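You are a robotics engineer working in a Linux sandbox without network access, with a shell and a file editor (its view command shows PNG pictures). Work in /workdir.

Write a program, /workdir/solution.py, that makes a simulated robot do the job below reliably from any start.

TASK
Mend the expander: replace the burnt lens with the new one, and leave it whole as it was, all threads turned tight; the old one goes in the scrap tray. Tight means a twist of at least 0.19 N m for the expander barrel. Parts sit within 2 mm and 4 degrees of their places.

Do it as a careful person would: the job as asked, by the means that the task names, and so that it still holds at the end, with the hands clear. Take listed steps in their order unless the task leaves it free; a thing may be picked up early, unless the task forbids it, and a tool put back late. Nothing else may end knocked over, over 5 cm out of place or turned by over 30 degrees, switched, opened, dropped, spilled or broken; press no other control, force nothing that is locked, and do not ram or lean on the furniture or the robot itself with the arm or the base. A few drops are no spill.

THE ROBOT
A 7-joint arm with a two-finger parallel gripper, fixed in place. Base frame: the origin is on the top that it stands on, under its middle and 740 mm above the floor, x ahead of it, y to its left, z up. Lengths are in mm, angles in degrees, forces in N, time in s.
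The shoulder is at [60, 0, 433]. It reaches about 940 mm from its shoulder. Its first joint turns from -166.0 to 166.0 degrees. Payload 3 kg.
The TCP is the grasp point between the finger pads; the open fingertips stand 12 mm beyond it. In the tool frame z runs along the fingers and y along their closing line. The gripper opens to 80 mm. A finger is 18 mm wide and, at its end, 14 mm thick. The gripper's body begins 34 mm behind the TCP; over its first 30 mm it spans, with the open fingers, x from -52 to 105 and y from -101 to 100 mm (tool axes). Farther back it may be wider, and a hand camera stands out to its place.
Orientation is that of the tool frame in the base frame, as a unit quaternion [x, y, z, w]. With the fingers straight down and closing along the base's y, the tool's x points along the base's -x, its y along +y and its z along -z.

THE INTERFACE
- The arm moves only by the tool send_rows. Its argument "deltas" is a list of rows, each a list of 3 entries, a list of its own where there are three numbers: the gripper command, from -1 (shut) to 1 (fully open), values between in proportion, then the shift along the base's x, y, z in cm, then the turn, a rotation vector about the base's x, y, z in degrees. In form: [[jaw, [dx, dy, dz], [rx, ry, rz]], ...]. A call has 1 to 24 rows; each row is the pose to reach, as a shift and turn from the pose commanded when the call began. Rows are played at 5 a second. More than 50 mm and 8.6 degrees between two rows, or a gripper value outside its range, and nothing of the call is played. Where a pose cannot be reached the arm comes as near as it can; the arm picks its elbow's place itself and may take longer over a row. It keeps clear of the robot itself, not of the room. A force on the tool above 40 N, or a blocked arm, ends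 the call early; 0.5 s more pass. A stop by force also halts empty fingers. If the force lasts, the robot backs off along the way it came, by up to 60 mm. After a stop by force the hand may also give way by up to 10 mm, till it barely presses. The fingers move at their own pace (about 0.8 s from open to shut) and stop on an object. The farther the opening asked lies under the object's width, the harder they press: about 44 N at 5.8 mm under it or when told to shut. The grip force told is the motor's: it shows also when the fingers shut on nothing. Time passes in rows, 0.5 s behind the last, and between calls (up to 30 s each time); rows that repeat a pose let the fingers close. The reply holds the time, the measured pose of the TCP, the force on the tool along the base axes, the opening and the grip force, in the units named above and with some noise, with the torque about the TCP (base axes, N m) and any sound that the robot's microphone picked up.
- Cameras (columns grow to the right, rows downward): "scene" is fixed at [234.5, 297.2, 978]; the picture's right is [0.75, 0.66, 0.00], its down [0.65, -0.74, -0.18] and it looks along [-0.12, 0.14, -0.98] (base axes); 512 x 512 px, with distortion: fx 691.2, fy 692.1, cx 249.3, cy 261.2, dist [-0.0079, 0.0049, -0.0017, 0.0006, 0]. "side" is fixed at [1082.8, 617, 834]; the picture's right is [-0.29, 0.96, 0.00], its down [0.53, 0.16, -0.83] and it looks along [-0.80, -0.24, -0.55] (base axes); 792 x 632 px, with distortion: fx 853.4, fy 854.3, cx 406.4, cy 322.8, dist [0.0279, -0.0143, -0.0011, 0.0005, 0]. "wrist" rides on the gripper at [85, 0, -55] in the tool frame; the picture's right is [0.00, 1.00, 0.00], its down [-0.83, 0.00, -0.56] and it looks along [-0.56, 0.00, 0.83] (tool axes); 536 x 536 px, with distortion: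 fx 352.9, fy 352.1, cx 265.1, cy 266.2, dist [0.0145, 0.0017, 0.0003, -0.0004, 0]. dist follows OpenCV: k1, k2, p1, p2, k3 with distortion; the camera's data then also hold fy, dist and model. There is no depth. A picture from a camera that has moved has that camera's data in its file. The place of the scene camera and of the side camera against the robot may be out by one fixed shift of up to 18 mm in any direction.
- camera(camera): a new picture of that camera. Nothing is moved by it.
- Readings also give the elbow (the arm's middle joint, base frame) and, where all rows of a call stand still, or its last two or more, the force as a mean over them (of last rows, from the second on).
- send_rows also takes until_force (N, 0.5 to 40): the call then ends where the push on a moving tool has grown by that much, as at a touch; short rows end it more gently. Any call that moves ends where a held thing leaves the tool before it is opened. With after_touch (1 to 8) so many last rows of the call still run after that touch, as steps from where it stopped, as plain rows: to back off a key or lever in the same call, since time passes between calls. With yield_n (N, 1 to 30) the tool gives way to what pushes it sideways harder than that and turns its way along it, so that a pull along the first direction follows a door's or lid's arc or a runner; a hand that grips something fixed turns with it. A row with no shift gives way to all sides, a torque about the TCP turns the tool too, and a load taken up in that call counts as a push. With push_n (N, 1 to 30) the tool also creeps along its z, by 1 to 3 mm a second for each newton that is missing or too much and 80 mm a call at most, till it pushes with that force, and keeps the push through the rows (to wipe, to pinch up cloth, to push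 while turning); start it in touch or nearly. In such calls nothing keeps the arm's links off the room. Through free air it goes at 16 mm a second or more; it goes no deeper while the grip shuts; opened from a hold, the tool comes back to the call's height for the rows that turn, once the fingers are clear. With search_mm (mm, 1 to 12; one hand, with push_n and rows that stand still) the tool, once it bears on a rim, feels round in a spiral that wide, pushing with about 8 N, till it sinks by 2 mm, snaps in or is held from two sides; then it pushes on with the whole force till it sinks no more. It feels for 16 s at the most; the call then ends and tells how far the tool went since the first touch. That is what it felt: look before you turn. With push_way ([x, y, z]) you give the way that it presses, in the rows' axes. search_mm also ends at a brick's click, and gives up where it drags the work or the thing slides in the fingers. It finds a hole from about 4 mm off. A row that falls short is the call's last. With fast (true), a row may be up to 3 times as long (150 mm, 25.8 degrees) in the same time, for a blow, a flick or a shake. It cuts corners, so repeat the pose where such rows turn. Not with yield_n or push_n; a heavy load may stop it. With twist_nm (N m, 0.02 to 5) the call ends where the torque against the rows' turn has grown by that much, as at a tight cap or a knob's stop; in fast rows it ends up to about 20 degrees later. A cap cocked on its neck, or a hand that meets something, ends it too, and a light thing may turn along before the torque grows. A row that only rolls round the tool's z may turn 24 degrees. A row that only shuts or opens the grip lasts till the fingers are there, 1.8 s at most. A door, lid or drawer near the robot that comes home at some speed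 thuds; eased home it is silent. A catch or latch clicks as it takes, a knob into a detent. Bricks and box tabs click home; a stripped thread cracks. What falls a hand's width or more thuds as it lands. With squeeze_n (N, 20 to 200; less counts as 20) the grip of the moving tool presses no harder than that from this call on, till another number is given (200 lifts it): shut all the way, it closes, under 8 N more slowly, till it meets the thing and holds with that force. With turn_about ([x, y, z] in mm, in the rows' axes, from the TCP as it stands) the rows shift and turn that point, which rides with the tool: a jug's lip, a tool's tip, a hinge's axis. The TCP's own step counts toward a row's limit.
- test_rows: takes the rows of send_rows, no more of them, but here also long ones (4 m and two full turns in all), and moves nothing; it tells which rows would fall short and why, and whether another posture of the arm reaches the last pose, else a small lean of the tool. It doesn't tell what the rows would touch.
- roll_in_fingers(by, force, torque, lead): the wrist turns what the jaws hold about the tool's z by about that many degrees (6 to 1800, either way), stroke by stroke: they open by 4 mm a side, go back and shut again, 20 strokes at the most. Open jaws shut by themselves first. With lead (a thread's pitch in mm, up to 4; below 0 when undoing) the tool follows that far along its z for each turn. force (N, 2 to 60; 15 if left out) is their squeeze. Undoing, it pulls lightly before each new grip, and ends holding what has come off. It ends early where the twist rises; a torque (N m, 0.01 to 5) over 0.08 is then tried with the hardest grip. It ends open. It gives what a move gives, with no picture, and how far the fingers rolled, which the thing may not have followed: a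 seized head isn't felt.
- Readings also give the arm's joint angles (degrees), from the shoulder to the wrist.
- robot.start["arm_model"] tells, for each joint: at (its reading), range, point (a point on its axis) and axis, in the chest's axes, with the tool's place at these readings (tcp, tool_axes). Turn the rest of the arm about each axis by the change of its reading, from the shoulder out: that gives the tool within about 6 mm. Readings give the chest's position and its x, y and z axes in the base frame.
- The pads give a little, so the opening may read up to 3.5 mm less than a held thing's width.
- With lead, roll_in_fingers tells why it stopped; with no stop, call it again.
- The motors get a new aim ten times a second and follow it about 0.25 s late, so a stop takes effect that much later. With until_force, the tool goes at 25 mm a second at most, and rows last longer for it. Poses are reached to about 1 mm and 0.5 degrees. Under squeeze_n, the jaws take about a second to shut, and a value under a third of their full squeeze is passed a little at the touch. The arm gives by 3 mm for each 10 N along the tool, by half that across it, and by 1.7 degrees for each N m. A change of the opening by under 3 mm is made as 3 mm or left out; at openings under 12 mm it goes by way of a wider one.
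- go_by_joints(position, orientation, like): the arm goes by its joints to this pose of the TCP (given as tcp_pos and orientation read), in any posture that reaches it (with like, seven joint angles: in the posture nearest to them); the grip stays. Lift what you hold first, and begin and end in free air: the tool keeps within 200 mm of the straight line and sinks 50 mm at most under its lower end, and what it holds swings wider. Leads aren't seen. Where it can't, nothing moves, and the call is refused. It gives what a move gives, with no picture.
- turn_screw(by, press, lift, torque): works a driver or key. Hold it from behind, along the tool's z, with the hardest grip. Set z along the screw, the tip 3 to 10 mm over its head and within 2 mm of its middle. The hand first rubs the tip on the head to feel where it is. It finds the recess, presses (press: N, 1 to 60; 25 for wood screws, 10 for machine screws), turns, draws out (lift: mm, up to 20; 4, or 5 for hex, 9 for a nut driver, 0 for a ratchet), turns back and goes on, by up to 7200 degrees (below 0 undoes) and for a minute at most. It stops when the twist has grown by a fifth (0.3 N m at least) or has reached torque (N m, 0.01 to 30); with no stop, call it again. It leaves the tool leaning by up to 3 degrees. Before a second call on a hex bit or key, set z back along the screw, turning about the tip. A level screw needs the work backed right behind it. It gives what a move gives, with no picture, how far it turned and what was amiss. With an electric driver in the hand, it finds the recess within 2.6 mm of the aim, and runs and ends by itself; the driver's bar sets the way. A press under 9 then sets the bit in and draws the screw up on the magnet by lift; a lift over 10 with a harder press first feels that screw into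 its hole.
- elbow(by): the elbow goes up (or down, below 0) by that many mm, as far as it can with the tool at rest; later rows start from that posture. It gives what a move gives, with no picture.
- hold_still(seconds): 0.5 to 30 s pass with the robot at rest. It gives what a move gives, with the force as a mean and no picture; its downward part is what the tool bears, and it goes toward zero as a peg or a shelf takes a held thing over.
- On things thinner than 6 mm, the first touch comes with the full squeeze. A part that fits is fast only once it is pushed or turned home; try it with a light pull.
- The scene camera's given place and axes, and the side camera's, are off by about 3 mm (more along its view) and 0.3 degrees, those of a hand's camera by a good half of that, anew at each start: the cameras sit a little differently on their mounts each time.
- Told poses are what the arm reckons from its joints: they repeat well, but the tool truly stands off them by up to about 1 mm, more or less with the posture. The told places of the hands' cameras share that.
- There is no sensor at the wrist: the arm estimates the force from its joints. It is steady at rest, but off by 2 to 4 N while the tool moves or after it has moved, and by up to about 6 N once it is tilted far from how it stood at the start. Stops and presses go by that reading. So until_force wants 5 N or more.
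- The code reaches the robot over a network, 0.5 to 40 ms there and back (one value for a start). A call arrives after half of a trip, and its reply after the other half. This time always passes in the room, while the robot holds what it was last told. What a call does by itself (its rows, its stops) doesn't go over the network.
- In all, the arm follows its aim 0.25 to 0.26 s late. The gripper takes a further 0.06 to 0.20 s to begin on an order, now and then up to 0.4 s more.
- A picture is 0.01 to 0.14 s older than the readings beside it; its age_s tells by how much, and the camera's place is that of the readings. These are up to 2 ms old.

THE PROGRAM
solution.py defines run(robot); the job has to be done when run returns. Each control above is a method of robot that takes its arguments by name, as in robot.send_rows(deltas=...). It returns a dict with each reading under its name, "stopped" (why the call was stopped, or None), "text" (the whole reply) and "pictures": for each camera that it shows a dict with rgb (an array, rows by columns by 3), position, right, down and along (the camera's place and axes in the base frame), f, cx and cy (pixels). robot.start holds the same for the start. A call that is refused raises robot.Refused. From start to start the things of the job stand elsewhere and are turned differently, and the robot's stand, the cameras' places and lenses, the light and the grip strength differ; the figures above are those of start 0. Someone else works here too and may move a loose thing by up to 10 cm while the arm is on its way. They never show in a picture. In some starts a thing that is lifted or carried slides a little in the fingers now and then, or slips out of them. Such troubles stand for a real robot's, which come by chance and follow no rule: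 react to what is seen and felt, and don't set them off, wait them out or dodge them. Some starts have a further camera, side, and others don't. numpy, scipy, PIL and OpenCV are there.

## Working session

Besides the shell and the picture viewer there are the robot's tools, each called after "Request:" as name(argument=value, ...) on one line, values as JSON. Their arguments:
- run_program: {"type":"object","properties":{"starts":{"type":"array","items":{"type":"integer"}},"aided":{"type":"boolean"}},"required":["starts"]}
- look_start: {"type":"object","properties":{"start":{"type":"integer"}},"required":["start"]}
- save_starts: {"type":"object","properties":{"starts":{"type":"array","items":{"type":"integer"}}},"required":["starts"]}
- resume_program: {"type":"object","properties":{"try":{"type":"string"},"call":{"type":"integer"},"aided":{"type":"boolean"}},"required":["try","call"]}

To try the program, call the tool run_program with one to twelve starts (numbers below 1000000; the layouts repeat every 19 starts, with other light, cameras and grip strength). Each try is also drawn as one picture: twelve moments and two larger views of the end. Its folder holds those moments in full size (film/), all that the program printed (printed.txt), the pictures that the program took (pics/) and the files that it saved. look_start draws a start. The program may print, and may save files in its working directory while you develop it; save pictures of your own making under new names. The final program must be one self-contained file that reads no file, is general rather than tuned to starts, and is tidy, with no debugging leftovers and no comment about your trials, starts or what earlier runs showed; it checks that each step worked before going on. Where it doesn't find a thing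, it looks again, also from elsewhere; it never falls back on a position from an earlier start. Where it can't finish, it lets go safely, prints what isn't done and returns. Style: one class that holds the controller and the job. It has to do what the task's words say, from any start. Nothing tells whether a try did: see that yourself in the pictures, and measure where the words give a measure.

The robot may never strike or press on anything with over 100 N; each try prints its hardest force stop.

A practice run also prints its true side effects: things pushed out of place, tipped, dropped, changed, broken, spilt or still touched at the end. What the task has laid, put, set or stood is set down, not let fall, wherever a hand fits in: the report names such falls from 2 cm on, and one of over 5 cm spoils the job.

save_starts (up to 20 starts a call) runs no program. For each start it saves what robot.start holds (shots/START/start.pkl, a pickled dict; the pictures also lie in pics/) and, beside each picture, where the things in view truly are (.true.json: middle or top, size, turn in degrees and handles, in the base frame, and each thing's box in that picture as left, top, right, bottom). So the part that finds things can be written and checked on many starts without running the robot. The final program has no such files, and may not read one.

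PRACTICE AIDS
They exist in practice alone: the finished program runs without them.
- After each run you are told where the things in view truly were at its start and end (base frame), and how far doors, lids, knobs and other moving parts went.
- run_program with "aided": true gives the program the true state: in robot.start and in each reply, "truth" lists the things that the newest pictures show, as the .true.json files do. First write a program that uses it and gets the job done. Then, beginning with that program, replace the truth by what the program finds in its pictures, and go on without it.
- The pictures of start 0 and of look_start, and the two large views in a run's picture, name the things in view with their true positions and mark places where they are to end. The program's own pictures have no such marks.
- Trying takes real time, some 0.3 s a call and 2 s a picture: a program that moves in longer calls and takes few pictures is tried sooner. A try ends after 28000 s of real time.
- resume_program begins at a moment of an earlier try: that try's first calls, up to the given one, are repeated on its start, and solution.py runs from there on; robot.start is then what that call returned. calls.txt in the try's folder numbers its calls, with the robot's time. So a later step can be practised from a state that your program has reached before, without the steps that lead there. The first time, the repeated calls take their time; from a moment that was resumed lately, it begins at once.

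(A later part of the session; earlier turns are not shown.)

```bash
cd /workdir; cut -c1-260 runs/020_start2/trace.txt | sed -n '55,330p' | sed 's/send {/{/; s/out of reach, approached as far as the arm can//' | cut -c1-215 | awk 'NR<=150'
```

```text
48 {'squeeze_n': 40, 'rows': (2, -1.0, [0.0, 0.0, 0.0], [0.0, 0.0, 0.0])} t76.9 p[279.7, 46.8, 90.8] yaw -76.9 tilt 0.2 F[0.1, 0.5, 3.0] T[-0.17, 0.07, -0.05] w52.8 40.3 q[-51, 30, 35, 163, -116, 19, -5]  
49 {'rows': (9, -1.0, [0.0, 0.0, 0.0], [0.5, 0.1, 180.0])} t79.2 p[279.4, 47.0, 91.1] yaw 103.6 tilt 0.2 F[-3.0, 0.7, -1.5] T[-0.1, -0.36, 0.05] w52.8 40.2 q[-1, 25, 0, 155, -143, 0, -141]  
50 {'until_force': 9, 'rows': (5, -1.0, [0.0, 0.0, 7.0], [0.0, 0.0, 0.0])} t79.9 p[279.5, 47.0, 91.1] yaw 103.6 tilt 0.2 F[-2.5, -1.2, 14.5] T[0.06, -0.6, 0.0] w52.8 40.6 q[-1, 25, 0, 154, -143, 0, -141] stopped in 
  # pull 1260.0 0.0 stopped in row 1: the force on the tool changed by as much as was asked; the commanded pose now lies on the row's line, as far along as the tool got
51 {'rows': (2, 0.65, [0.0, 0.0, 0.0], [0.0, 0.0, 0.0])} t81.5 p[279.5, 47.0, 91.0] yaw 104.0 tilt 0.2 F[-0.8, 0.2, -0.7] T[-0.03, 0.03, -0.08] w65.9 0.0 q[-1, 25, 0, 154, -143, 0, -141]  
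52 {'rows': (9, 0.65, [0.0, 0.0, 0.0], [-0.5, -0.1, -180.0])} t83.8 p[280.5, 46.9, 90.6] yaw -77.2 tilt 0.4 F[-0.8, 0.0, -1.0] T[0.06, 0.06, -0.05] w65.9 0.0 q[-52, 30, 35, 163, -115, 19, -6]  
53 {'rows': (1, 0.65, [-0.8, 0.1, 0.4], [-0.0, -0.4, -0.1])} t84.5 p[279.7, 46.5, 91.9] yaw -76.9 tilt 0.3 F[-0.3, -0.4, -1.4] T[0.15, 0.15, -0.07] w65.9 0.0 q[-52, 30, 36, 163, -116, 19, -5]  
54 {'squeeze_n': 40, 'rows': (2, -1.0, [0.0, 0.0, 0.0], [0.0, 0.0, 0.0])} t85.9 p[279.6, 46.9, 91.6] yaw -76.9 tilt 0.3 F[-0.3, -0.3, 3.4] T[-0.01, -0.02, -0.06] w52.8 40.9 q[-52, 30, 36, 163, -116, 19, -5]  
55 {'rows': (9, -1.0, [0.0, 0.0, 0.0], [-0.2, -0.8, 180.0])} t88.2 p[279.5, 46.5, 92.0] yaw 103.5 tilt 0.6 F[0.9, -0.2, 1.5] T[-0.03, 0.12, 0.07] w52.8 40.0 q[-2, 25, 1, 154, -144, 0, -140]  
56 {'until_force': 9, 'rows': (5, -1.0, [0.0, 0.0, 7.0], [0.0, 0.0, 0.0])} t89.7 p[279.5, 46.9, 98.1] yaw 103.1 tilt 0.6 F[-0.1, 0.5, -3.3] T[-0.06, 0.1, 0.0] w52.8 40.2 q[-1, 24, 0, 155, -143, -1, -140]  
  # pull 1440.0 6.1 None
57 camera [('expander barrel', [280.0, 47.0, 79.0], 0)]
  # hold barrel [  0.88  -0.64 -56.19] [ 0.69 -1.51] [0.7] reckoned [ -0.  -0. -58.]
58 {'rows': (4, -1.0, [0.0, 0.0, 71.9], [0.0, 0.0, 0.0])} t92.6 p[279.3, 47.1, 170.8] yaw 102.9 tilt 0.5 F[-0.7, -0.1, -3.0] T[-0.01, 0.11, -0.06] w52.8 39.8 q[39, 11, -36, 157, -151, -15, -128]  
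59 go_b {} t95.5 p[368.0, -112.2, 169.5] yaw -19.7 tilt 0.1 F[0.3, 0.8, -2.0] T[-0.11, 0.26, 0.01] w52.8 39.9 q[7, 24, -35, 138, -146, -25, -37]  
60 camera [('spacer tube', [280.0, 47.0, 65.0], 0), ('expander barrel', [368.0, -112.0, 151.0], 1), ('burnt lens', [280.0, 47.0, 46.0], 0)]
  # hold barrel [  0.5   -0.92 -56.78] [0.04 0.55] [0.67] reckoned [ -0.  -0. -58.]
61 {'until_force': 8, 'rows': (21, -1.0, [0.1, 0.3, -103.5], [-0.0, -0.1, -0.3])} t101.0 p[368.7, -112.0, 66.7] yaw -20.0 tilt 0.0 F[-1.3, 0.9, -2.5] T[-0.01, 0.02, 0.02] w52.8 40.2 q[-15, 36, -14, 135, -134, -11, -
62 {'until_force': 6, 'rows': (10, -1.0, [-0.6, 0.1, -11.7], [-0.0, 0.0, 0.1])} t103.7 p[367.9, -111.4, 58.0] yaw -20.0 tilt 0.0 F[-0.1, 0.8, -3.5] T[-0.08, 0.09, 0.02] w52.8 39.6 q[-17, 37, -12, 135, -134, -10, -52
  # parked barrel [ 368.1  -111.92    0.  ] 0.0
63 {'rows': (2, 0.65, [0.0, 0.0, 0.0], [0.0, 0.0, 0.0])} t104.8 p[367.9, -111.4, 57.9] yaw -20.0 tilt 0.0 F[-0.2, 0.9, -2.0] T[-0.1, 0.08, 0.01] w65.7 0.0 q[-17, 37, -12, 135, -134, -10, -52]  
64 {'rows': (4, 0.65, [0.0, 0.0, 77.1], [0.0, 0.0, 0.0])} t106.4 p[367.5, -111.9, 134.9] yaw -20.1 tilt 0.2 F[-0.4, 1.1, -0.9] T[-0.1, 0.03, -0.07] w65.7 0.0 q[0, 28, -29, 139, -138, -20, -45]  
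65 go_b {} t107.6 p[279.3, 47.1, 134.5] yaw 12.9 tilt 0.4 F[0.3, -0.4, -1.3] T[0.08, 0.22, 0.04] w65.7 0.1 q[17, 16, -17, 157, -142, -7, -49]  
66 {'rows': (2, 0.65, [0.4, -0.1, 42.5], [0.3, 0.2, -0.0])} t108.7 p[280.0, 46.9, 177.6] yaw 12.9 tilt 0.6 F[-0.7, -0.7, -1.6] T[0.03, -0.03, 0.02] w65.7 0.2 q[43, 10, -40, 157, -153, -16, -35]  
67 camera [('expander barrel', [368.0, -111.0, 39.0], 0)]
68 {'rows': (12, 0.65, [-0.2, 0.1, -45.6], [-0.7, 0.2, -90.0])} t114.2 p[279.7, 47.2, 132.6] yaw -77.4 tilt 0.4 F[-1.4, 0.5, -0.7] T[0.0, -0.02, -0.02] w65.7 0.1 q[9, 13, -17, 165, -112, -4, 2]  
69 camera []
70 {'rows': (23, 0.65, [0.1, -0.2, -0.6], [-0.2, -0.5, -179.8])} t121.8 p[280.2, 46.7, 131.8] yaw 147.6 tilt 0.4 F[-2.2, 1.0, -2.4] T[-0.11, -0.16, -0.1] w65.7 0.1 q[-54, 16, 40, 169, -102, 10, 119]  [": row 1
71 camera []
72 {'rows': (17, 0.65, [-0.4, 0.3, 0.2], [0.5, -0.1, -134.8])} t123.8 p[280.2, 46.7, 131.7] yaw 147.7 tilt 0.4 F[-2.1, 0.8, -2.7] T[-0.1, -0.15, -0.1] w65.7 0.0 q[-54, 16, 40, 169, -102, 10, 119]  [": row 1 (r
73 camera []
  # calibrated [280.28  46.54  50.     0.     0.    -0.75  -0.38   0.07] [0.78 0.68 0.95] was [279.75  47.03]
74 {'rows': (2, 0.45, [0.0, 0.0, 0.0], [0.0, 0.0, 0.0])} t126.7 p[280.2, 46.7, 131.7] yaw 147.7 tilt 0.4 F[-2.1, 1.0, -2.8] T[-0.12, -0.16, -0.1] w57.8 0.1 q[-54, 16, 40, 169, -102, 10, 119]  
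75 {'rows': (1, 0.45, [0.0, 0.0, 3.3], [0.0, 0.0, 0.0])} t127.5 p[280.0, 46.7, 134.9] yaw 147.7 tilt 0.4 F[-1.4, 0.5, -2.8] T[-0.07, -0.02, -0.16] w57.8 0.1 q[-54, 14, 40, 170, -100, 9, 117]  
76 go_b {} t132.0 p[279.8, 46.8, 135.3] yaw 12.0 tilt 0.2 F[-1.1, 0.8, -1.4] T[-0.05, 0.08, -0.1] w57.8 0.1 q[15, 16, -13, 156, -150, -8, -39]  
77 {'until_force': 10, 'rows': (1, 0.45, [-0.1, 0.2, -3.3], [-0.1, 0.1, 0.0])} t132.8 p[279.6, 47.1, 131.6] yaw 12.0 tilt 0.2 F[-0.6, 0.2, -0.3] T[0.07, 0.07, -0.07] w57.8 0.1 q[13, 17, -12, 156, -149, -7, -39]  
78 camera []
  # inspect spacer [279.75  47.03  50.  ] [279.81  46.7   50.  ]
79 {'until_force': 8, 'rows': (11, 0.45, [0.1, -0.1, -50.6], [-0.1, 0.1, 0.0])} t137.3 p[279.7, 47.2, 81.4] yaw 11.9 tilt 0.5 F[-0.2, -1.6, 0.6] T[0.17, -0.01, -0.02] w57.8 0.0 q[-1, 27, 1, 153, -146, 1, -46]  
80 {'until_force': 8, 'rows': (3, 0.45, [0.1, -0.2, -5.4], [0.0, -0.5, 0.1])} t138.5 p[280.3, 46.7, 75.4] yaw 12.4 tilt 0.1 F[-0.6, -0.1, 1.0] T[0.0, 0.04, 0.07] w57.8 0.1 q[-6, 29, 4, 153, -144, 3, -50]  
81 {'squeeze_n': 35, 'rows': (2, -1.0, [0.0, 0.0, 0.0], [0.0, 0.0, 0.0])} t140.2 p[279.8, 47.1, 75.5] yaw 12.4 tilt 0.5 F[-0.7, -0.7, 0.9] T[0.05, 0.01, 0.01] w41.0 31.0 q[-5, 28, 3, 154, -143, 3, -50]  
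82 camera []
  # hold spacer [  0.44  -0.65 -24.18] [-0.35 -0.45] [0.71 1.   0.43] reckoned [ -0.06  -0.   -25.5 ]
83 {'rows': (4, -1.0, [0.0, 0.0, 62.0], [0.0, 0.0, 0.0])} t142.9 p[279.7, 46.9, 137.5] yaw 12.4 tilt 0.3 F[-0.5, 1.0, -3.4] T[-0.09, 0.08, 0.0] w41.0 31.4 q[19, 15, -21, 159, -135, -7, -57]  
84 go_by_joints REFUSED it found no way there; nothing moved
85 go_b {} t144.6 p[366.3, 108.3, 132.3] yaw 13.6 tilt 8.3 F[-1.3, -0.1, -2.4] T[-0.02, 0.0, 0.06] w41.0 31.4 q[22, 17, -15, 154, -102, -2, -83]  
86 go_b {} t146.1 p[431.6, 158.2, 135.7] yaw 13.7 tilt 11.8 F[0.2, 0.1, -2.5] T[0.04, 0.12, 0.03] w41.0 31.2 q[24, 19, -9, 150, -69, 4, -109]  
87 go_b {} t148.5 p[476.2, 224.5, 137.7] yaw 12.1 tilt 0.2 F[0.1, 0.0, -3.8] T[-0.04, 0.05, -0.1] w41.0 31.3 q[28, 23, 0, 140, 0, 16, -164]  
88 camera [('spacer tube', [475.0, 225.0, 124.0], 2), ('output lens', [476.0, 225.0, 145.0], 1), ('pressure ring', [476.0, 225.0, 157.0], 1)]
  # hold spacer [  2.99  -1.11 -24.63] [-0.63 -3.18] [0.35 0.87 0.29] reckoned [ -0.06  -0.   -25.5 ]
89 {'until_force': 8, 'rows': (21, -1.0, [-0.0, -0.4, -104.2], [0.0, -0.2, 0.0])} t154.2 p[476.2, 223.8, 32.7] yaw 12.1 tilt 0.3 F[-0.6, 1.1, -3.3] T[-0.11, 0.08, 0.04] w41.0 31.6 q[27, 41, 0, 134, -1, 4, -162]  
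90 {'until_force': 6, 'rows': (9, -1.0, [-0.0, 0.3, -10.2], [-0.1, 0.2, 0.0])} t155.9 p[476.5, 224.0, 28.9] yaw 12.1 tilt 0.3 F[0.1, 1.1, -1.9] T[-0.05, 0.14, 0.03] w41.0 31.1 q[27, 42, 0, 133, -1, 3, -162] stopped 
  # parked spacer [476.1  224.08   0.  ] 3.4
91 {'rows': (2, 0.45, [0.0, 0.0, 0.0], [0.0, 0.0, 0.0])} t157.1 p[476.6, 224.0, 28.9] yaw 12.1 tilt 0.3 F[0.0, 0.8, -1.6] T[-0.05, 0.16, 0.03] w58.0 0.0 q[27, 42, 0, 133, -1, 3, -162]  
92 {'rows': (2, 0.45, [0.0, 0.0, 0.0], [0.0, 0.0, 0.0])} t158.0 p[476.5, 224.0, 28.9] yaw 12.1 tilt 0.3 F[0.1, 0.8, -1.6] T[-0.05, 0.17, 0.03] w58.0 0.1 q[27, 42, 0, 133, -1, 3, -162]  
93 {'rows': (6, 0.45, [0.0, 0.0, 106.1], [0.0, 0.0, 0.0])} t159.7 p[475.8, 223.8, 134.8] yaw 12.1 tilt 0.1 F[-0.6, -1.1, -3.8] T[0.11, 0.07, -0.07] w58.0 0.0 q[25, 23, 2, 140, -3, 15, -161]  
94 go_b {} t162.2 p[432.4, 158.2, 133.1] yaw 10.8 tilt 11.5 F[-1.6, -0.9, -2.2] T[0.23, -0.06, -0.01] w58.0 0.1 q[19, 20, -5, 148, -74, 4, -102]  
95 go_b {} t164.6 p[280.1, 47.2, 135.0] yaw 12.2 tilt 0.2 F[0.2, -1.0, -2.3] T[0.1, 0.14, 0.06] w58.0 0.1 q[16, 16, -15, 157, -144, -7, -46]  
96 {'until_force': 10, 'rows': (3, 0.45, [-0.4, -0.2, -50.0], [-0.1, 0.1, -0.1])} t167.1 p[279.5, 46.9, 85.0] yaw 12.2 tilt 0.0 F[0.7, -0.7, -0.8] T[0.08, 0.18, 0.0] w58.0 0.0 q[-2, 26, 1, 154, -146, 1, -46]  
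97 camera [('output lens', [477.0, 225.0, 33.0], 0), ('pressure ring', [476.0, 225.0, 45.0], 0)]
  # inspect burnt lens [279.75  47.03  37.  ] None
98 {'rows': (3, 0.45, [0.0, 0.0, 50.0], [0.0, 0.0, 0.0])} t169.7 p[279.4, 46.6, 135.1] yaw 12.2 tilt 0.2 F[-0.2, 0.6, -2.3] T[0.04, 0.09, -0.05] w58.0 0.2 q[15, 16, -16, 157, -142, -7, -49]  
99 go_b {} t170.6 p[279.3, 46.7, 135.0] yaw 12.2 tilt 0.0 F[-0.5, 0.4, -2.1] T[0.05, 0.07, -0.04] w58.0 0.0 q[16, 16, -16, 157, -142, -7, -49]  
100 {'until_force': 10, 'rows': (3, 0.45, [0.4, 0.3, -50.0], [-0.0, -0.0, -0.1])} t173.1 p[279.8, 48.1, 85.1] yaw 12.2 tilt 0.0 F[-0.9, 0.8, 0.2] T[-0.03, 0.09, -0.03] w58.0 0.0 q[-2, 26, 2, 154, -145, 1, -48]  
101 camera []
  # inspect burnt lens [279.75  47.03  37.  ] [280.25  46.44  37.  ]
102 {'until_force': 8, 'rows': (5, 0.45, [-0.1, -1.1, -24.4], [-0.0, -0.0, -0.1])} t175.8 p[280.2, 46.6, 60.2] yaw 11.7 tilt 0.0 F[-0.8, 0.8, 0.5] T[-0.07, 0.0, -0.05] w58.0 0.0 q[-9, 32, 6, 152, -144, 5, -51]  
103 {'until_force': 8, 'rows': (3, 0.45, [-0.4, 0.4, -4.5], [-0.0, -0.0, 0.4])} t176.9 p[280.3, 46.5, 56.1] yaw 12.2 tilt 0.0 F[-0.6, 0.7, 0.7] T[-0.13, 0.0, -0.02] w58.0 0.1 q[-9, 33, 6, 152, -144, 6, -51]  
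104 {'squeeze_n': 35, 'rows': (2, -1.0, [0.0, 0.0, 0.0], [0.0, 0.0, 0.0])} t178.7 p[279.8, 46.4, 56.1] yaw 12.2 tilt 0.1 F[-0.4, 0.6, 0.3] T[-0.08, 0.02, -0.03] w40.7 31.1 q[-9, 33, 6, 152, -145, 6, -51]  
105 camera [('burnt lens', [281.0, 47.0, 46.0], 0)]
  # hold burnt lens [  1.38  -0.05 -17.66] [0.38 0.81] [1.] reckoned [  0.08   0.   -19.1 ]
106 {'rows': (4, -1.0, [0.0, 0.0, 78.9], [0.0, 0.0, 0.0])} t181.3 p[279.5, 47.0, 135.2] yaw 12.2 tilt 0.1 F[-0.2, -0.6, -1.6] T[0.14, 0.1, -0.08] w40.7 31.1 q[16, 16, -19, 159, -135, -7, -58]  
107 go_by_joints REFUSED it found no way there; nothing moved
108 go_b {} t182.9 p[362.3, 77.9, 130.8] yaw -43.1 tilt 6.6 F[-0.8, 0.7, -2.4] T[-0.06, 0.03, -0.1] w40.7 31.0 q[13, 17, -13, 156, -101, -2, -34]  
109 go_b {} t184.4 p[434.2, 80.4, 133.2] yaw -98.8 tilt 9.4 F[-3.3, -0.7, -1.2] T[0.03, -0.2, -0.1] w40.5 30.1 q[12, 18, -9, 153, -66, 2, -10]  
110 go_b {} t186.8 p[490.4, 92.1, 135.2] yaw 153.3 tilt 0.2 F[-0.7, -0.6, -2.7] T[0.0, -0.02, -0.05] w40.5 29.4 q[11, 20, 0, 147, 0, 12, 39]  
111 camera [('spacer tube', [476.0, 225.0, 15.0], 0), ('burnt lens', [491.0, 92.0, 119.0], 2), ('knurled nut', [817.0, -88.0, 15.0], 0), ('guard base', [880.0, 57.0, 70.0], 0), ('knurled nut', [859.0, -88.0, 15.0], 
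  # hold burnt lens [ -0.89  -0.08 -25.46] [0.17 2.37] [0.88] reckoned [  0.08   0.   -19.1 ]
112 {'until_force': 8, 'rows': (21, -1.0, [-0.2, -0.1, -104.1], [-0.1, 0.1, -0.2])} t192.9 p[489.8, 91.7, 31.3] yaw 152.9 tilt 0.2 F[-2.3, -1.8, -1.4] T[0.21, -0.11, 0.04] w40.5 29.5 q[12, 40, 0, 139, 0, 0, 39]  
113 {'until_force': 6, 'rows': (10, -1.0, [0.4, 0.3, -11.2], [-0.1, 0.1, 0.1])} t194.6 p[490.6, 91.9, 29.6] yaw 152.9 tilt 0.3 F[-1.9, 0.6, -0.8] T[0.02, -0.02, -0.01] w40.5 29.5 q[12, 40, 0, 139, 0, 0, 39] stopped 
  # scrapped [492.1   93.08  90.  ] 6.5
114 {'rows': (2, 0.45, [0.0, 0.0, 0.0], [0.0, 0.0, 0.0])} t195.7 p[489.6, 91.6, 29.6] yaw 152.9 tilt 0.3 F[-1.9, 1.1, -1.6] T[-0.07, -0.04, -0.01] w58.3 0.0 q[12, 40, 0, 139, 0, 0, 39]  
115 {'rows': (2, 0.45, [0.0, 0.0, 0.0], [0.0, 0.0, 0.0])} t196.6 p[489.6, 91.5, 29.7] yaw 152.9 tilt 0.3 F[-1.9, 0.9, -1.6] T[-0.05, -0.03, -0.01] w58.3 0.2 q[12, 40, 0, 139, 0, 0, 39]  
116 {'rows': (6, 0.45, [0.0, 0.0, 105.3], [0.0, 0.0, 0.0])} t198.4 p[489.9, 91.9, 134.7] yaw 152.9 tilt 0.2 F[-0.1, -0.3, -2.5] T[0.06, 0.08, -0.04] w58.3 0.1 q[12, 20, 0, 146, 0, 12, 39]  
117 go_b {} t200.8 p[428.8, 37.8, 132.9] yaw -153.0 tilt 9.1 F[-0.8, -0.7, 0.6] T[0.12, 0.04, -0.05] w58.3 0.1 q[2, 17, -6, 153, -73, 3, 42]  
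118 go_b {} t203.3 p[261.2, -27.3, 135.1] yaw -97.5 tilt 0.2 F[0.3, 0.9, -1.0] T[-0.05, 0.14, -0.02] w58.3 0.1 q[-9, 14, -11, 161, -145, -5, 42]  
119 camera [('burnt lens', [490.0, 92.0, 13.0], 0)]
120 {'until_force': 10, 'rows': (4, 0.45, [0.2, 0.7, -87.1], [0.0, 0.2, -0.2])} t207.2 p[261.6, -26.8, 90.2] yaw -97.7 tilt 0.2 F[1.6, -0.8, 0.0] T[0.09, 0.32, -0.05] w58.3 0.1 q[-25, 25, 4, 157, -148, 3, 44]  ["out
121 camera []
  # inspect new lens [261.38 -26.59   0.  ] [261.52 -26.05   0.  ]
122 {'until_force': 8, 'rows': (14, 0.45, [-0.1, 0.8, -66.5], [0.0, 0.2, -0.0])} t209.5 p[261.6, -26.7, 89.2] yaw -97.7 tilt 0.2 F[1.6, -1.3, 1.0] T[0.11, 0.32, -0.05] w58.3 0.1 q[-25, 25, 4, 157, -148, 3, 44]  ["ou
123 {'until_force': 8, 'rows': (24, 0.45, [-0.1, 0.7, -70.5], [0.0, 0.2, -0.0])} t210.4 p[261.6, -26.7, 89.3] yaw -97.7 tilt 0.2 F[1.7, -1.3, 0.9] T[0.11, 0.33, -0.05] w58.3 0.0 q[-25, 25, 4, 157, -148, 3, 44]  ["ou
124 {'squeeze_n': 35, 'rows': (2, -1.0, [0.0, 0.0, 0.0], [0.0, 0.0, 0.0])} t213.1 p[261.5, -26.7, 89.1] yaw -97.7 tilt 0.2 F[1.7, -1.3, 0.9] T[0.12, 0.32, -0.04] w0.0 34.7 q[-25, 25, 4, 157, -148, 3, 44]  
125 {'rows': (2, 0.45, [0.0, 0.0, 0.0], [0.0, 0.0, 0.0])} t214.7 p[261.5, -26.7, 89.1] yaw -97.7 tilt 0.2 F[1.5, -1.3, 0.9] T[0.11, 0.3, -0.05] w58.1 0.1 q[-25, 25, 4, 157, -148, 3, 44]  
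126 {'rows': (3, 0.45, [0.0, 0.0, 45.9], [0.0, 0.0, 0.0])} t215.8 p[261.3, -27.1, 135.1] yaw -97.7 tilt 0.1 F[-0.9, 0.2, -0.1] T[0.0, -0.03, -0.07] w58.1 0.1 q[-10, 14, -12, 161, -142, -5, 38]  
127 go_b {} t220.5 p[261.4, -26.0, 135.1] yaw 79.6 tilt 0.1 F[-1.8, -1.0, -2.2] T[0.2, -0.13, -0.01] w58.1 0.1 q[-8, 15, -10, 160, -150, -5, -127]  
128 camera []
129 {'until_force': 10, 'rows': (4, 0.45, [-0.1, 1.2, -87.1], [-0.1, 0.1, -0.0])} t225.9 p[261.2, -25.0, 47.8] yaw 79.6 tilt 0.1 F[-1.6, -0.8, -2.2] T[0.13, -0.06, -0.08] w58.1 0.1 q[-31, 35, 9, 154, -149, 10, -133]
130 camera []
  # inspect new lens [261.31 -24.81   0.  ] [261.54 -25.48   0.  ]
131 {'until_force': 8, 'rows': (5, 0.45, [0.3, -0.5, -24.1], [-0.1, 0.1, -0.0])} t228.6 p[261.7, -25.6, 23.7] yaw 79.6 tilt 0.1 F[-2.0, 0.6, -1.1] T[-0.09, -0.11, -0.04] w58.1 0.1 q[-32, 40, 9, 151, -151, 13, -132] 
132 {'until_force': 8, 'rows': (3, 0.45, [-0.2, 0.1, -5.0], [-0.1, 0.1, -0.0])} t229.7 p[261.6, -24.8, 19.1] yaw 79.6 tilt 0.5 F[-1.6, 0.7, -1.3] T[-0.1, -0.11, -0.05] w58.1 0.0 q[-32, 41, 9, 150, -150, 13, -133]  
133 {'squeeze_n': 35, 'rows': (2, -1.0, [0.0, 0.0, 0.0], [0.0, 0.0, 0.0])} t231.2 p[261.6, -24.8, 19.1] yaw 79.6 tilt 0.5 F[-1.5, 0.7, -1.3] T[-0.1, -0.1, -0.05] w40.9 30.4 q[-32, 41, 9, 150, -150, 13, -133]  
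134 camera []
  # hold new lens [ -0.07  -0.39 -17.84] [0.07 0.03] [0.81] reckoned [ -0.68  -0.   -19.1 ]
135 {'rows': (6, -1.0, [0.0, 0.0, 115.9], [0.0, 0.0, 0.0])} t234.1 p[261.4, -24.6, 135.0] yaw 79.6 tilt 0.5 F[0.2, 0.5, -1.9] T[0.05, 0.11, -0.03] w40.9 31.1 q[-6, 14, -15, 162, -139, -5, -141]  
136 go_b {} t235.7 p[279.9, 47.8, 134.8] yaw 79.8 tilt 0.2 F[-1.3, -2.6, -1.9] T[0.21, -0.05, -0.05] w40.9 30.9 q[16, 16, -15, 157, -146, -8, -111]  
137 camera [('new lens', [280.0, 47.0, 125.0], 1)]
  # hold new lens [ -0.12  -0.46 -17.99] [-0.35  0.11] [0.97] reckoned [ -0.68  -0.   -19.1 ]
138 {'until_force': 8, 'rows': (15, -1.0, [-0.0, -0.1, -70.7], [-0.2, 0.0, -0.2])} t240.3 p[280.0, 47.5, 63.9] yaw 79.4 tilt 0.0 F[-0.6, -0.4, 0.0] T[0.1, 0.01, 0.05] w40.9 30.7 q[-6, 31, 5, 152, -146, 4, -115]  
139 {'until_force': 6, 'rows': (10, -1.0, [-0.1, 0.2, -10.8], [-0.0, -0.0, 0.2])} t243.0 p[280.1, 47.7, 56.2] yaw 79.4 tilt 0.1 F[-2.3, -0.3, -0.1] T[0.04, -0.16, 0.06] w40.9 31.0 q[-7, 33, 5, 151, -146, 5, -115] st
  # inserted new lens 0.1 [ 0.23 -0.01  0.1 ]
140 camera [('new lens', [280.0, 47.0, 46.0], 0)]
  # hold new lens [ -0.05  -0.44 -17.87] [-0.33  0.09] [0.99] reckoned [ -0.68  -0.   -19.1 ]
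141 {'rows': (2, 0.45, [0.0, 0.0, 0.0], [0.0, 0.0, 0.0])} t245.6 p[280.1, 47.7, 56.2] yaw 79.4 tilt 0.1 F[-2.2, 0.0, -0.6] T[0.05, -0.18, 0.06] w57.8 0.0 q[-7, 33, 5, 151, -146, 5, -115]  
142 {'until_force': 10, 'rows': (2, 0.45, [-0.4, -0.7, 28.8], [0.1, -0.1, 0.2])} t247.3 p[279.3, 47.4, 85.3] yaw 79.4 tilt 0.2 F[-0.4, -0.6, -2.8] T[0.06, -0.1, -0.08] w57.8 0.0 q[-3, 26, 1, 154, -144, 1, -116]  
143 camera []
  # check [280.52  46.66  37.  ] [279.75  47.03]
144 {'rows': (2, 0.45, [0.0, 0.0, 0.0], [0.0, 0.0, 0.0])} t249.6 p[279.3, 47.3, 85.1] yaw 79.4 tilt 0.1 F[-0.4, -0.5, -2.8] T[0.05, -0.1, -0.08] w57.8 0.0 q[-3, 26, 1, 154, -144, 1, -116]  
145 {'rows': (3, 0.45, [0.0, 0.0, 49.9], [0.0, 0.0, 0.0])} t250.7 p[279.7, 47.2, 135.2] yaw 79.4 tilt 0.2 F[-1.6, 0.5, -2.8] T[0.07, -0.05, -0.04] w57.8 0.1 q[17, 16, -18, 158, -139, -8, -119]  
146 go_b {} t253.1 p[431.6, 158.9, 133.4] yaw 46.6 tilt 11.6 F[-1.8, -1.4, -1.5] T[0.14, -0.09, 0.01] w57.8 0.1 q[21, 19, -6, 149, -72, 4, -139]  
147 go_b {} t255.5 p[475.8, 224.2, 135.0] yaw 12.3 tilt 0.2 F[-1.5, -1.2, -1.1] T[0.26, -0.05, 0.09] w57.8 0.0 q[28, 23, 0, 140, 0, 15, -164]  
148 camera []
149 {'until_force': 10, 'rows': (3, 0.45, [0.9, -0.1, -53.0], [-0.1, 0.1, -0.2])} t259.5 p[476.8, 224.1, 82.3] yaw 11.9 tilt 0.1 F[-0.3, -1.9, 0.4] T[0.23, 0.11, -0.03] w57.8 0.0 q[28, 32, 0, 137, 0, 9, -163]  
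150 camera []
  # inspect spacer [476.66 224.13   0.  ] [476.15 224.14   0.  ]
151 {'until_force': 8, 'rows': (11, 0.45, [-0.6, 0.0, -51.3], [0.0, -0.1, 0.1])} t263.7 p[476.2, 224.0, 30.7] yaw 11.9 tilt 0.1 F[-1.5, 0.1, -0.9] T[-0.01, -0.05, 0.09] w57.8 0.2 q[27, 41, 0, 133, -1, 4, -162]  
152 {'until_force': 8, 'rows': (3, 0.45, [-0.0, 0.1, -4.7], [0.0, -0.1, 0.1])} t264.8 p[476.0, 223.9, 26.1] yaw 11.9 tilt 0.1 F[-0.8, 0.8, -0.5] T[-0.09, -0.01, 0.05] w57.8 0.0 q[27, 42, 0, 133, -1, 4, -162]  
153 {'squeeze_n': 35, 'rows': (2, -1.0, [0.0, 0.0, 0.0], [0.0, 0.0, 0.0])} t266.5 p[476.0, 223.9, 26.2] yaw 11.9 tilt 0.0 F[-0.9, 0.7, -0.4] T[-0.09, -0.02, 0.04] w41.0 31.6 q[27, 42, 0, 133, -1, 4, -162]  
154 camera [('spacer tube', [476.0, 224.0, 15.0], 0), ('output lens', [477.0, 224.0, 33.0], 0)]
  # hold spacer [  0.95  -0.23 -25.46] [-0.09 -0.88] [0.71 0.81 0.57] reckoned [  0.2   0.  -26.2]
155 {'rows': (6, -1.0, [0.0, 0.0, 112.0], [0.0, 0.0, 0.0])} t269.0 p[476.2, 224.0, 138.0] yaw 11.9 tilt 0.1 F[-1.0, -0.1, -3.9] T[0.06, 0.08, -0.08] w41.0 31.5 q[28, 23, 0, 141, 0, 16, -163]  
156 go_b {} t271.4 p[435.3, 159.9, 137.1] yaw 11.2 tilt 12.0 F[0.0, -0.7, -2.5] T[-0.03, 0.1, -0.1] w41.0 31.4 q[21, 19, -7, 149, -73, 3, -103]  
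157 go_by_joints REFUSED it found no way there; nothing moved
158 go_b {} t273.0 p[364.0, 117.9, 133.4] yaw 12.2 tilt 8.5 F[0.4, -0.4, -1.9] T[0.05, 0.05, 0.07] w41.0 31.2 q[20, 17, -12, 153, -108, -2, -74]  
159 go_b {} t274.6 p[279.7, 46.6, 138.6] yaw 12.1 tilt 0.2 F[0.2, 1.5, -3.3] T[0.01, 0.14, -0.04] w41.0 31.6 q[18, 16, -17, 157, -145, -8, -45]  
160 camera [('spacer tube', [280.0, 47.0, 127.0], 0), ('output lens', [280.0, 47.0, 145.0], 0), ('pressure ring', [280.0, 47.0, 157.0], 0)]
  # hold spacer [  0.79  -0.42 -25.49] [-0.35 -0.92] [0.81 0.97 0.51] reckoned [  0.2   0.  -26.2]
161 {'until_force': 8, 'rows': (11, -1.0, [-0.1, 0.4, -54.4], [-0.1, -0.1, 0.0])} t278.3 p[279.5, 47.5, 83.9] yaw 12.1 tilt 0.2 F[-0.9, 1.1, -1.3] T[-0.1, 0.01, -0.09] w41.0 31.0 q[-2, 27, 1, 153, -146, 1, -46]  
162 {'until_force': 6, 'rows': (9, -1.0, [0.1, -0.5, -10.7], [-0.2, -0.0, 0.0])} t280.4 p[279.9, 46.9, 77.0] yaw 12.1 tilt 0.4 F[0.2, 0.7, -1.9] T[0.04, 0.1, 0.03] w41.0 31.2 q[-2, 28, 2, 153, -146, 2, -45] stopped 
  # inserted spacer 0.8 [ 0.34 -0.09  0.8 ]
163 camera [('spacer tube', [280.0, 47.0, 65.0], 0), ('output lens', [280.0, 47.0, 83.0], 0), ('pressure ring', [280.0, 47.0, 95.0], 0)]
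  # hold spacer [  0.47  -0.66 -25.27] [-0.85 -0.41] [0.77 0.87 0.53] reckoned [  0.2   0.  -26.2]
164 {'rows': (2, 0.45, [0.0, 0.0, 0.0], [0.0, 0.0, 0.0])} t282.7 p[279.9, 46.9, 76.6] yaw 12.1 tilt 0.4 F[-0.2, 0.3, -0.3] T[0.04, 0.04, 0.03] w58.0 0.0 q[-2, 28, 2, 153, -146, 2, -45]  
165 {'until_force': 10, 'rows': (3, 0.45, [-0.1, 0.1, 55.4], [0.3, 0.2, 0.0])} t285.6 p[279.4, 47.4, 132.2] yaw 12.1 tilt 0.2 F[-0.6, -0.4, 1.6] T[0.06, 0.11, -0.04] w58.0 0.0 q[13, 16, -15, 158, -138, -7, -54]  
166 camera []
  # check [279.97  46.27  50.  ] [279.75  47.03]
167 {'rows': (2, 0.65, [0.0, 0.0, 0.0], [0.0, 0.0, 0.0])} t287.7 p[279.5, 47.5, 132.0] yaw 12.1 tilt 0.2 F[-0.6, -0.3, 1.4] T[0.07, 0.09, -0.04] w65.9 0.1 q[13, 16, -15, 158, -138, -7, -54]  
168 {'rows': (1, 0.65, [0.0, 0.0, 3.0], [0.0, 0.0, 0.0])} t288.4 p[279.6, 47.2, 134.6] yaw 12.1 tilt 0.2 F[-0.7, -0.5, 1.3] T[0.1, 0.06, -0.03] w65.9 0.1 q[15, 16, -17, 158, -138, -7, -53]  
169 go_b {} t289.8 p[367.9, -111.9, 134.4] yaw -20.2 tilt 0.2 F[0.1, 1.5, -3.3] T[-0.2, 0.2, -0.11] w65.9 0.1 q[-3, 27, -24, 137, -145, -20, -37]  
```

View /workdir/runs/020_start2/film.png

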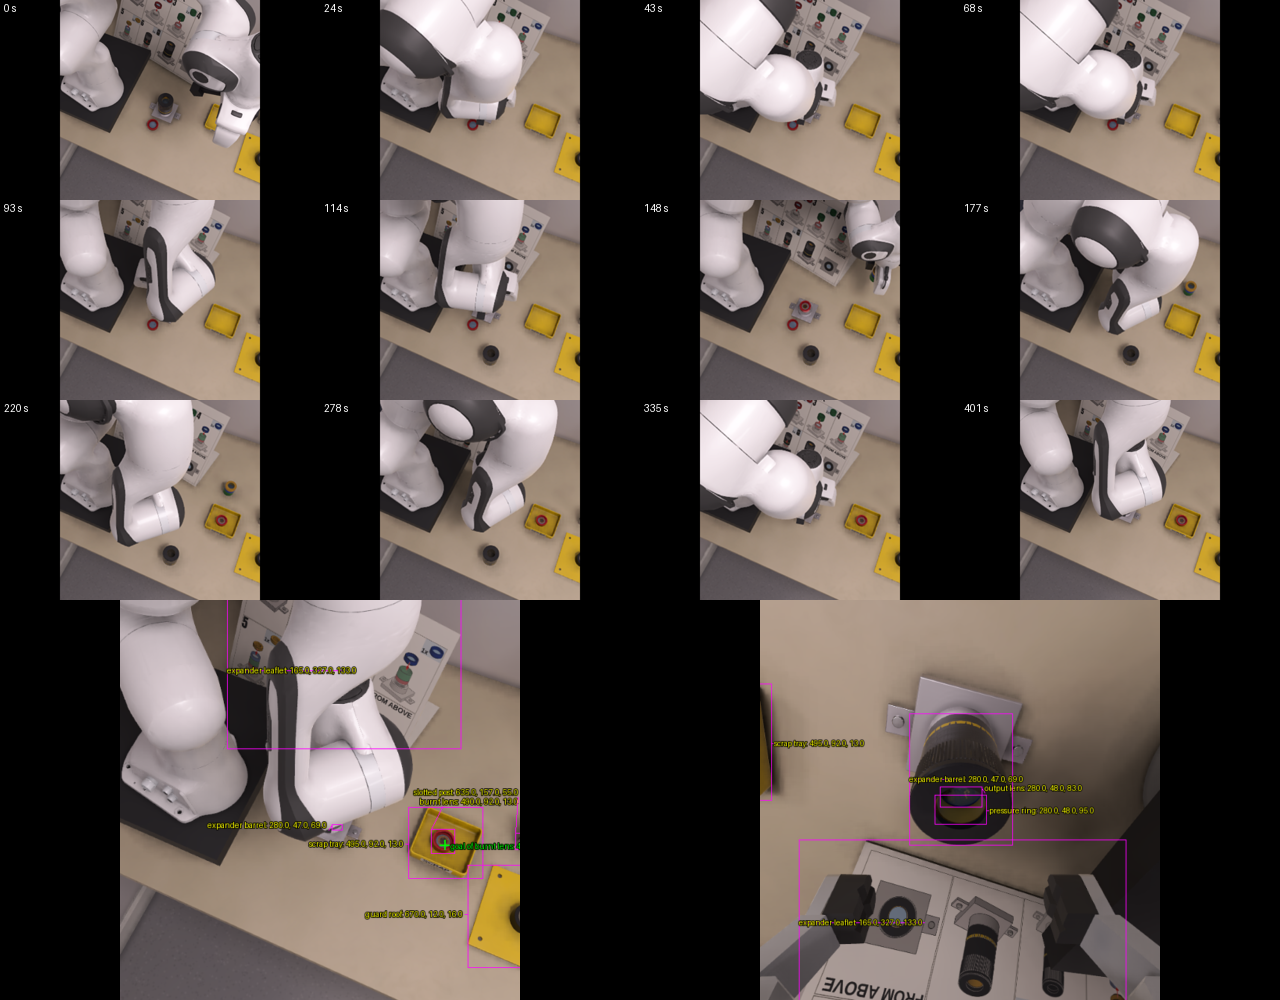

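```bash
cd /workdir; sed -n '205,330p' runs/020_start2/trace.txt | sed 's/send {/{/; s/out of reach, approached as far as the arm can//' | cut -c1-200 | awk 'NR<=30 || NR>62'; ls -la --time-style=full-iso runs/020_start2/ runs/020_start2/pics | head -30
```

```text
170 camera []
171 {'until_force': 10, 'rows': (2, 0.65, [0.9, 0.1, -26.9], [-0.2, 0.0, 0.2])} t292.2 p[368.1, -111.5, 108.2] yaw -20.1 tilt 0.2 F[-1.2, -1.2, 0.1] T[0.18, 0.08, -0.13] w65.9 0.0 q[-8, 30, -19, 137, 
172 camera []
  # inspect barrel [ 368.77 -111.83    0.  ] [ 368.25 -111.85    0.  ]
173 {'until_force': 8, 'rows': (10, 0.65, [0.1, -0.3, -45.7], [0.0, 0.2, 0.2])} t295.7 p[368.0, -111.7, 62.2] yaw -19.8 tilt 0.3 F[0.1, -0.9, -0.6] T[0.13, 0.14, -0.05] w65.9 0.1 q[-16, 37, -11, 134, 
174 {'until_force': 8, 'rows': (3, 0.65, [0.2, -0.1, -4.7], [0.2, -0.2, -0.2])} t296.8 p[368.6, -112.3, 58.1] yaw -19.7 tilt 0.3 F[0.5, -1.1, -0.1] T[0.11, 0.17, -0.05] w65.9 0.1 q[-17, 38, -11, 134, 
175 {'squeeze_n': 35, 'rows': (2, -1.0, [0.0, 0.0, 0.0], [0.0, 0.0, 0.0])} t298.4 p[368.6, -112.2, 58.2] yaw -19.7 tilt 0.2 F[0.5, -1.4, 4.1] T[-0.03, 0.28, -0.01] w52.8 31.5 q[-17, 38, -11, 134, -140
176 camera [('expander barrel', [368.0, -112.0, 39.0], 0)]
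  # hold barrel [  0.13   0.28 -56.94] [-0.05  0.06] [0.83] reckoned [ -0.45   0.   -58.2 ]
177 {'rows': (6, -1.0, [0.0, 0.0, 112.0], [0.0, 0.0, 0.0])} t300.5 p[368.3, -112.1, 169.8] yaw -19.7 tilt 0.3 F[0.5, 0.6, -2.2] T[-0.05, 0.11, -0.01] w52.8 30.9 q[6, 23, -33, 138, -149, -25, -33]  
178 go_b {} t302.3 p[279.4, 47.3, 170.9] yaw -20.0 tilt 0.3 F[-1.2, 0.3, -3.7] T[0.07, -0.06, -0.06] w52.8 31.2 q[42, 11, -39, 157, -151, -14, -4]  
179 camera [('expander barrel', [278.0, 48.0, 151.0], 0)]
  # hold barrel [  0.78  -0.07 -57.5 ] [ 0.18 -1.53] [0.63] reckoned [ -0.45   0.   -58.2 ]
180 {'until_force': 8, 'rows': (1, -1.0, [0.8, -0.4, -4.7], [0.2, 0.2, 0.1])} t303.4 p[280.8, 46.6, 165.5] yaw -20.0 tilt 0.1 F[0.1, -0.8, -1.4] T[0.14, 0.05, -0.05] w52.8 30.8 q[38, 12, -36, 157, -14
181 {'until_force': 6, 'rows': (9, -1.0, [-0.6, 0.3, -10.3], [-0.1, 0.0, 0.1])} t305.7 p[280.6, 46.5, 155.1] yaw -20.0 tilt 0.1 F[1.6, 0.7, -2.4] T[-0.03, 0.23, 0.03] w52.8 31.1 q[31, 13, -30, 158, -1
  # barrel on ring -3.1
182 {'until_force': 8, 'rows': (11, -1.0, [-0.4, 0.4, -54.9], [-0.1, 0.0, 0.1])} t308.4 p[280.4, 47.4, 100.1] yaw -20.0 tilt 0.1 F[0.7, 0.4, -0.2] T[0.08, 0.2, -0.03] w52.8 31.6 q[-2, 23, 0, 156, -138
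183 {'until_force': 6, 'rows': (10, -1.0, [-0.2, -0.5, -10.9], [-0.0, -0.1, 0.1])} t309.7 p[280.6, 46.9, 98.9] yaw -20.0 tilt 0.1 F[-0.3, 0.5, -1.7] T[0.01, 0.04, -0.02] w52.8 31.5 q[-2, 23, 0, 156, -
  # inserted barrel 6.7 [0.42 0.02 6.7 ]
184 {'push_n': 10, 'search_mm': 3, 'rows': (4, -1.0, [0.0, 0.0, 0.0], [0.0, 0.0, 0.0])} t315.1 p[281.1, 46.1, 91.7] yaw -19.9 tilt 0.6 F[-1.6, 4.9, 2.4] T[-0.49, -0.3, 0.07] w52.8 31.6 q[-4, 25, 1, 15
  # pressed [ 0.92 -0.78 -0.5 ]
185 camera [('output lens', [279.0, 48.0, 83.0], 0), ('pressure ring', [279.0, 48.0, 95.0], 0), ('expander barrel', [280.0, 47.0, 73.0], 0)]
  # hold barrel [  2.05   0.32 -57.12] [ 0.06 -2.58] [0.57] reckoned [ -0.45   0.   -58.2 ]
186 {'rows': (2, 0.65, [0.0, 0.0, 0.0], [0.0, 0.0, 0.0])} t317.1 p[281.1, 46.2, 91.6] yaw -20.1 tilt 0.7 F[-0.7, -0.7, -0.3] T[0.2, 0.12, -0.05] w65.9 0.1 q[-3, 25, 0, 155, -139, 0, -24]  
187 {'rows': (7, 0.65, [0.0, 0.0, 0.0], [1.5, -0.3, 123.0])} t319.1 p[281.3, 46.6, 91.6] yaw 103.4 tilt 1.0 F[0.7, -1.0, -1.7] T[0.21, 0.19, -0.1] w65.9 0.0 q[1, 26, -1, 153, -146, -1, -137]  
188 {'rows': (1, 0.65, [-1.6, 0.4, -0.1], [-0.1, -1.0, -0.6])} t319.8 p[279.9, 46.2, 91.7] yaw 102.5 tilt 0.3 F[0.4, -1.5, -1.3] T[0.22, 0.13, -0.01] w65.9 0.0 q[0, 25, 0, 154, -146, 0, -136]  
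189 {'squeeze_n': 40, 'rows': (2, -1.0, [0.0, 0.0, 0.0], [0.0, 0.0, 0.0])} t321.1 p[279.6, 47.2, 91.4] yaw 102.5 tilt 0.2 F[-2.2, -3.5, 11.1] T[0.16, -0.41, -0.01] w53.8 40.3 q[0, 25, 0, 154, -146, 0,
190 {'rows': (1, -1.0, [-0.0, -0.0, -1.5], [0.0, 0.0, 0.0])} t321.9 p[279.6, 47.2, 91.4] yaw 102.5 tilt 0.2 F[1.5, 0.4, -4.0] T[0.19, 0.59, -0.12] w53.8 39.6 q[-2, 25, 1, 155, -143, 0, -140]  
191 {'twist_nm': 0.5, 'rows': (12, -1.0, [0.0, 0.0, 0.0], [0.5, 0.1, -180.0])} t324.8 p[279.9, 46.8, 90.9] yaw -77.7 tilt 0.2 F[-2.9, -2.2, 6.0] T[-0.14, -0.2, 0.03] w53.8 40.5 q[-53, 30, 37, 163, -11
  # stroke 180.49 [-0.14, -0.2, 0.03] None
220 {'rows': (1, -1.0, [-0.0, -0.0, -1.5], [0.0, 0.0, 0.0])} t372.3 p[279.3, 47.4, 88.8] yaw 102.5 tilt 0.1 F[-0.3, 0.2, 5.5] T[0.35, 0.25, -0.02] w53.8 39.9 q[-2, 25, 1, 154, -144, 1, -139]  
221 {'twist_nm': 0.5, 'rows': (12, -1.0, [0.0, 0.0, 0.0], [0.3, -0.2, -180.0])} t375.3 p[279.9, 46.4, 88.3] yaw -77.6 tilt 0.2 F[-1.4, -5.7, 1.9] T[0.04, 0.17, -0.06] w53.8 40.2 q[-55, 32, 38, 163, -1
  # stroke 1083.36 [0.04, 0.17, -0.06] None
222 {'rows': (2, 0.65, [0.0, 0.0, 0.0], [0.0, 0.0, 0.0])} t377.2 p[279.9, 46.5, 88.3] yaw -77.5 tilt 0.1 F[-1.1, 0.1, -0.7] T[0.06, -0.03, -0.03] w65.7 0.0 q[-55, 32, 37, 163, -116, 21, -6]  
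223 {'rows': (10, 0.65, [0.0, 0.0, 0.0], [-0.3, 0.2, 180.3])} t379.9 p[279.2, 46.9, 87.2] yaw 102.9 tilt 0.3 F[-1.6, 0.0, 0.2] T[0.01, -0.11, -0.2] w65.7 0.1 q[-4, 26, 2, 155, -143, 1, -141]  
224 {'rows': (1, 0.65, [0.6, 0.1, 1.3], [0.1, 0.3, -0.1])} t380.6 p[280.1, 47.7, 89.1] yaw 102.8 tilt 0.3 F[-2.0, 0.7, -0.3] T[-0.04, -0.15, -0.23] w65.7 0.0 q[-1, 25, 0, 155, -142, 0, -142]  
225 {'squeeze_n': 40, 'rows': (2, -1.0, [0.0, 0.0, 0.0], [0.0, 0.0, 0.0])} t381.9 p[279.5, 47.7, 89.0] yaw 102.8 tilt 0.3 F[-2.9, -0.7, -0.1] T[-0.22, -0.38, -0.18] w53.8 39.9 q[-2, 25, 0, 155, -142, 
226 {'rows': (1, -1.0, [-0.0, -0.0, -1.5], [0.0, 0.0, 0.0])} t382.7 p[279.5, 47.7, 89.0] yaw 102.8 tilt 0.4 F[-2.9, 1.3, 6.5] T[0.16, -0.02, -0.17] w53.8 40.3 q[-2, 25, 0, 155, -142, 0, -142]  
227 {'twist_nm': 0.5, 'rows': (12, -1.0, [0.0, 0.0, 0.0], [-1.0, -0.6, -180.0])} t386.2 p[280.1, 46.3, 88.7] yaw -77.7 tilt 0.3 F[-1.7, -2.2, 4.2] T[0.01, -0.19, -0.1] w53.8 40.4 q[-53, 31, 36, 163, -
  # stroke 1263.86 [0.01, -0.19, -0.1] None
228 {'rows': (2, 0.65, [0.0, 0.0, 0.0], [0.0, 0.0, 0.0])} t387.7 p[280.1, 46.3, 88.6] yaw -77.8 tilt 0.3 F[0.2, 2.3, -1.1] T[-0.1, 0.02, -0.1] w65.7 0.1 q[-53, 31, 36, 163, -116, 20, -5]  
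229 {'rows': (10, 0.65, [0.0, 0.0, 0.0], [0.8, -0.2, 180.7])} t390.3 p[279.7, 47.3, 86.9] yaw 103.6 tilt 0.5 F[0.6, -0.2, 1.0] T[0.11, 0.19, -0.08] w65.7 0.1 q[-3, 26, 2, 154, -146, 1, -138]  
230 {'rows': (1, 0.65, [0.1, -0.3, 1.1], [-0.4, 0.3, -0.8])} t391.0 p[279.8, 47.2, 88.6] yaw 102.8 tilt 0.3 F[0.5, -0.6, 0.3] T[0.1, 0.16, -0.02] w65.7 0.0 q[-1, 26, 0, 154, -145, 0, -138]  
231 {'squeeze_n': 40, 'rows': (2, -1.0, [0.0, 0.0, 0.0], [0.0, 0.0, 0.0])} t392.5 p[279.5, 47.2, 88.5] yaw 102.3 tilt 0.3 F[1.4, 1.4, -5.8] T[0.14, 0.56, -0.13] w53.8 40.3 q[-1, 26, 0, 154, -145, 0, -
232 {'rows': (1, -1.0, [-0.0, -0.0, -1.5], [0.0, 0.0, 0.0])} t393.3 p[279.5, 47.2, 88.5] yaw 102.3 tilt 0.2 F[-3.1, -2.3, 17.4] T[0.04, -0.43, -0.05] w53.8 40.6 q[-1, 26, 0, 154, -145, 0, -137]  
233 {'twist_nm': 0.5, 'rows': (12, -1.0, [0.0, 0.0, 0.0], [-0.6, 0.5, -180.0])} t396.4 p[279.8, 47.0, 88.1] yaw -75.4 tilt 0.2 F[-1.3, 1.0, -1.3] T[-0.08, 0.08, -0.35] w53.8 40.5 q[-53, 31, 36, 163, -
  # stroke 1442.06 [-0.08, 0.08, -0.35] stopped in row 12: the torque grew by the amount asked; the commanded pose is now the measured one
234 {'twist_nm': 0.5, 'rows': (14, -1.0, [0.0, 0.0, 0.0], [-0.0, 0.1, -20.0])} t397.5 p[279.8, 47.0, 88.1] yaw -75.8 tilt 0.2 F[-0.2, 1.7, -1.1] T[-0.3, 0.14, -0.18] w53.8 40.8 q[-53, 31, 36, 163, -11
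  # final -0.41 [-0.3, 0.14, -0.18] stopped in row 3: the torque grew by the amount asked; the commanded pose is now the measured one
235 {'rows': (2, 0.65, [0.0, 0.0, 0.0], [0.0, 0.0, 0.0])} t398.7 p[279.7, 47.0, 88.1] yaw -75.8 tilt 0.2 F[-0.2, 2.0, -1.3] T[-0.22, 0.06, 0.01] w65.7 0.0 q[-53, 31, 36, 163, -117, 20, -6]  
236 {'rows': (4, 0.65, [0.0, 0.0, 76.9], [0.0, 0.0, 0.0])} t401.4 p[279.9, 47.2, 165.7] yaw -75.9 tilt 0.3 F[-1.0, -1.8, -1.4] T[0.27, -0.04, -0.07] w65.7 0.0 q[48, 13, -49, 160, -135, -15, 32]  
runs/020_start2/:
total 1180
drwxr-xr-x  4 agent agent   4096 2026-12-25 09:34:03.352422153 +0000 .
drwxr-xr-x 41 agent agent   4096 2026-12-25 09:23:20.752422153 +0000 ..
-rw-r--r--  1 agent agent   4930 1970-01-01 00:00:00.000000000 +0000 calls.txt
drwxr-xr-x  2 agent agent   4096 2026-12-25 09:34:03.268422153 +0000 film
-rw-r--r--  1 agent agent 912950 1970-01-01 00:00:00.000000000 +0000 film.png
-rw-r--r--  1 agent agent 171230 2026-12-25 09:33:40.393360373 +0000 log.pkl
drwxr-xr-x  2 agent agent   4096 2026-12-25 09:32:03.000730771 +0000 pics
-rw-r--r--  1 agent agent   1575 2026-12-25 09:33:37.142187727 +0000 printed.txt
-rw-r--r--  1 agent agent  39126 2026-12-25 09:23:20.762448515 +0000 solution.py
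-rw-r--r--  1 agent agent  46669 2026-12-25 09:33:40.388422153 +0000 trace.txt

runs/020_start2/pics:
total 16256
drwxr-xr-x 2 agent agent   4096 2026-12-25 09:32:03.000730771 +0000 .
drwxr-xr-x 4 agent agent   4096 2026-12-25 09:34:03.352422153 +0000 ..
-rw-r--r-- 1 agent agent    272 1970-01-01 00:00:00.000000000 +0000 000_scene.json
-rw-r--r-- 1 agent agent 389858 1970-01-01 00:00:00.000000000 +0000 000_scene.png
-rw-r--r-- 1 agent agent    272 1970-01-01 00:00:00.000000000 +0000 000_side.json
-rw-r--r-- 1 agent agent 706388 1970-01-01 00:00:00.000000000 +0000 000_side.png
-rw-r--r-- 1 agent agent    269 1970-01-01 00:00:00.000000000 +0000 000_wrist.json
-rw-r--r-- 1 agent agent 432098 1970-01-01 00:00:00.000000000 +0000 000_wrist.png
-rw-r--r-- 1 agent agent    275 1970-01-01 00:00:00.000000000 +0000 003_wrist.json
-rw-r--r-- 1 agent agent 420740 1970-01-01 00:00:00.000000000 +0000 003_wrist.png
-rw-r--r-- 1 agent agent    273 1970-01-01 00:00:00.000000000 +0000 005_wrist.json
-rw-r--r-- 1 agent agent 443757 1970-01-01 00:00:00.000000000 +0000 005_wrist.png
-rw-r--r-- 1 agent agent    272 1970-01-01 00:00:00.000000000 +0000 008_wrist.json
-rw-r--r-- 1 agent agent 450101 1970-01-01 00:00:00.000000000 +0000 008_wrist.png
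-rw-r--r-- 1 agent agent    273 1970-01-01 00:00:00.000000000 +0000 015_wrist.json
```

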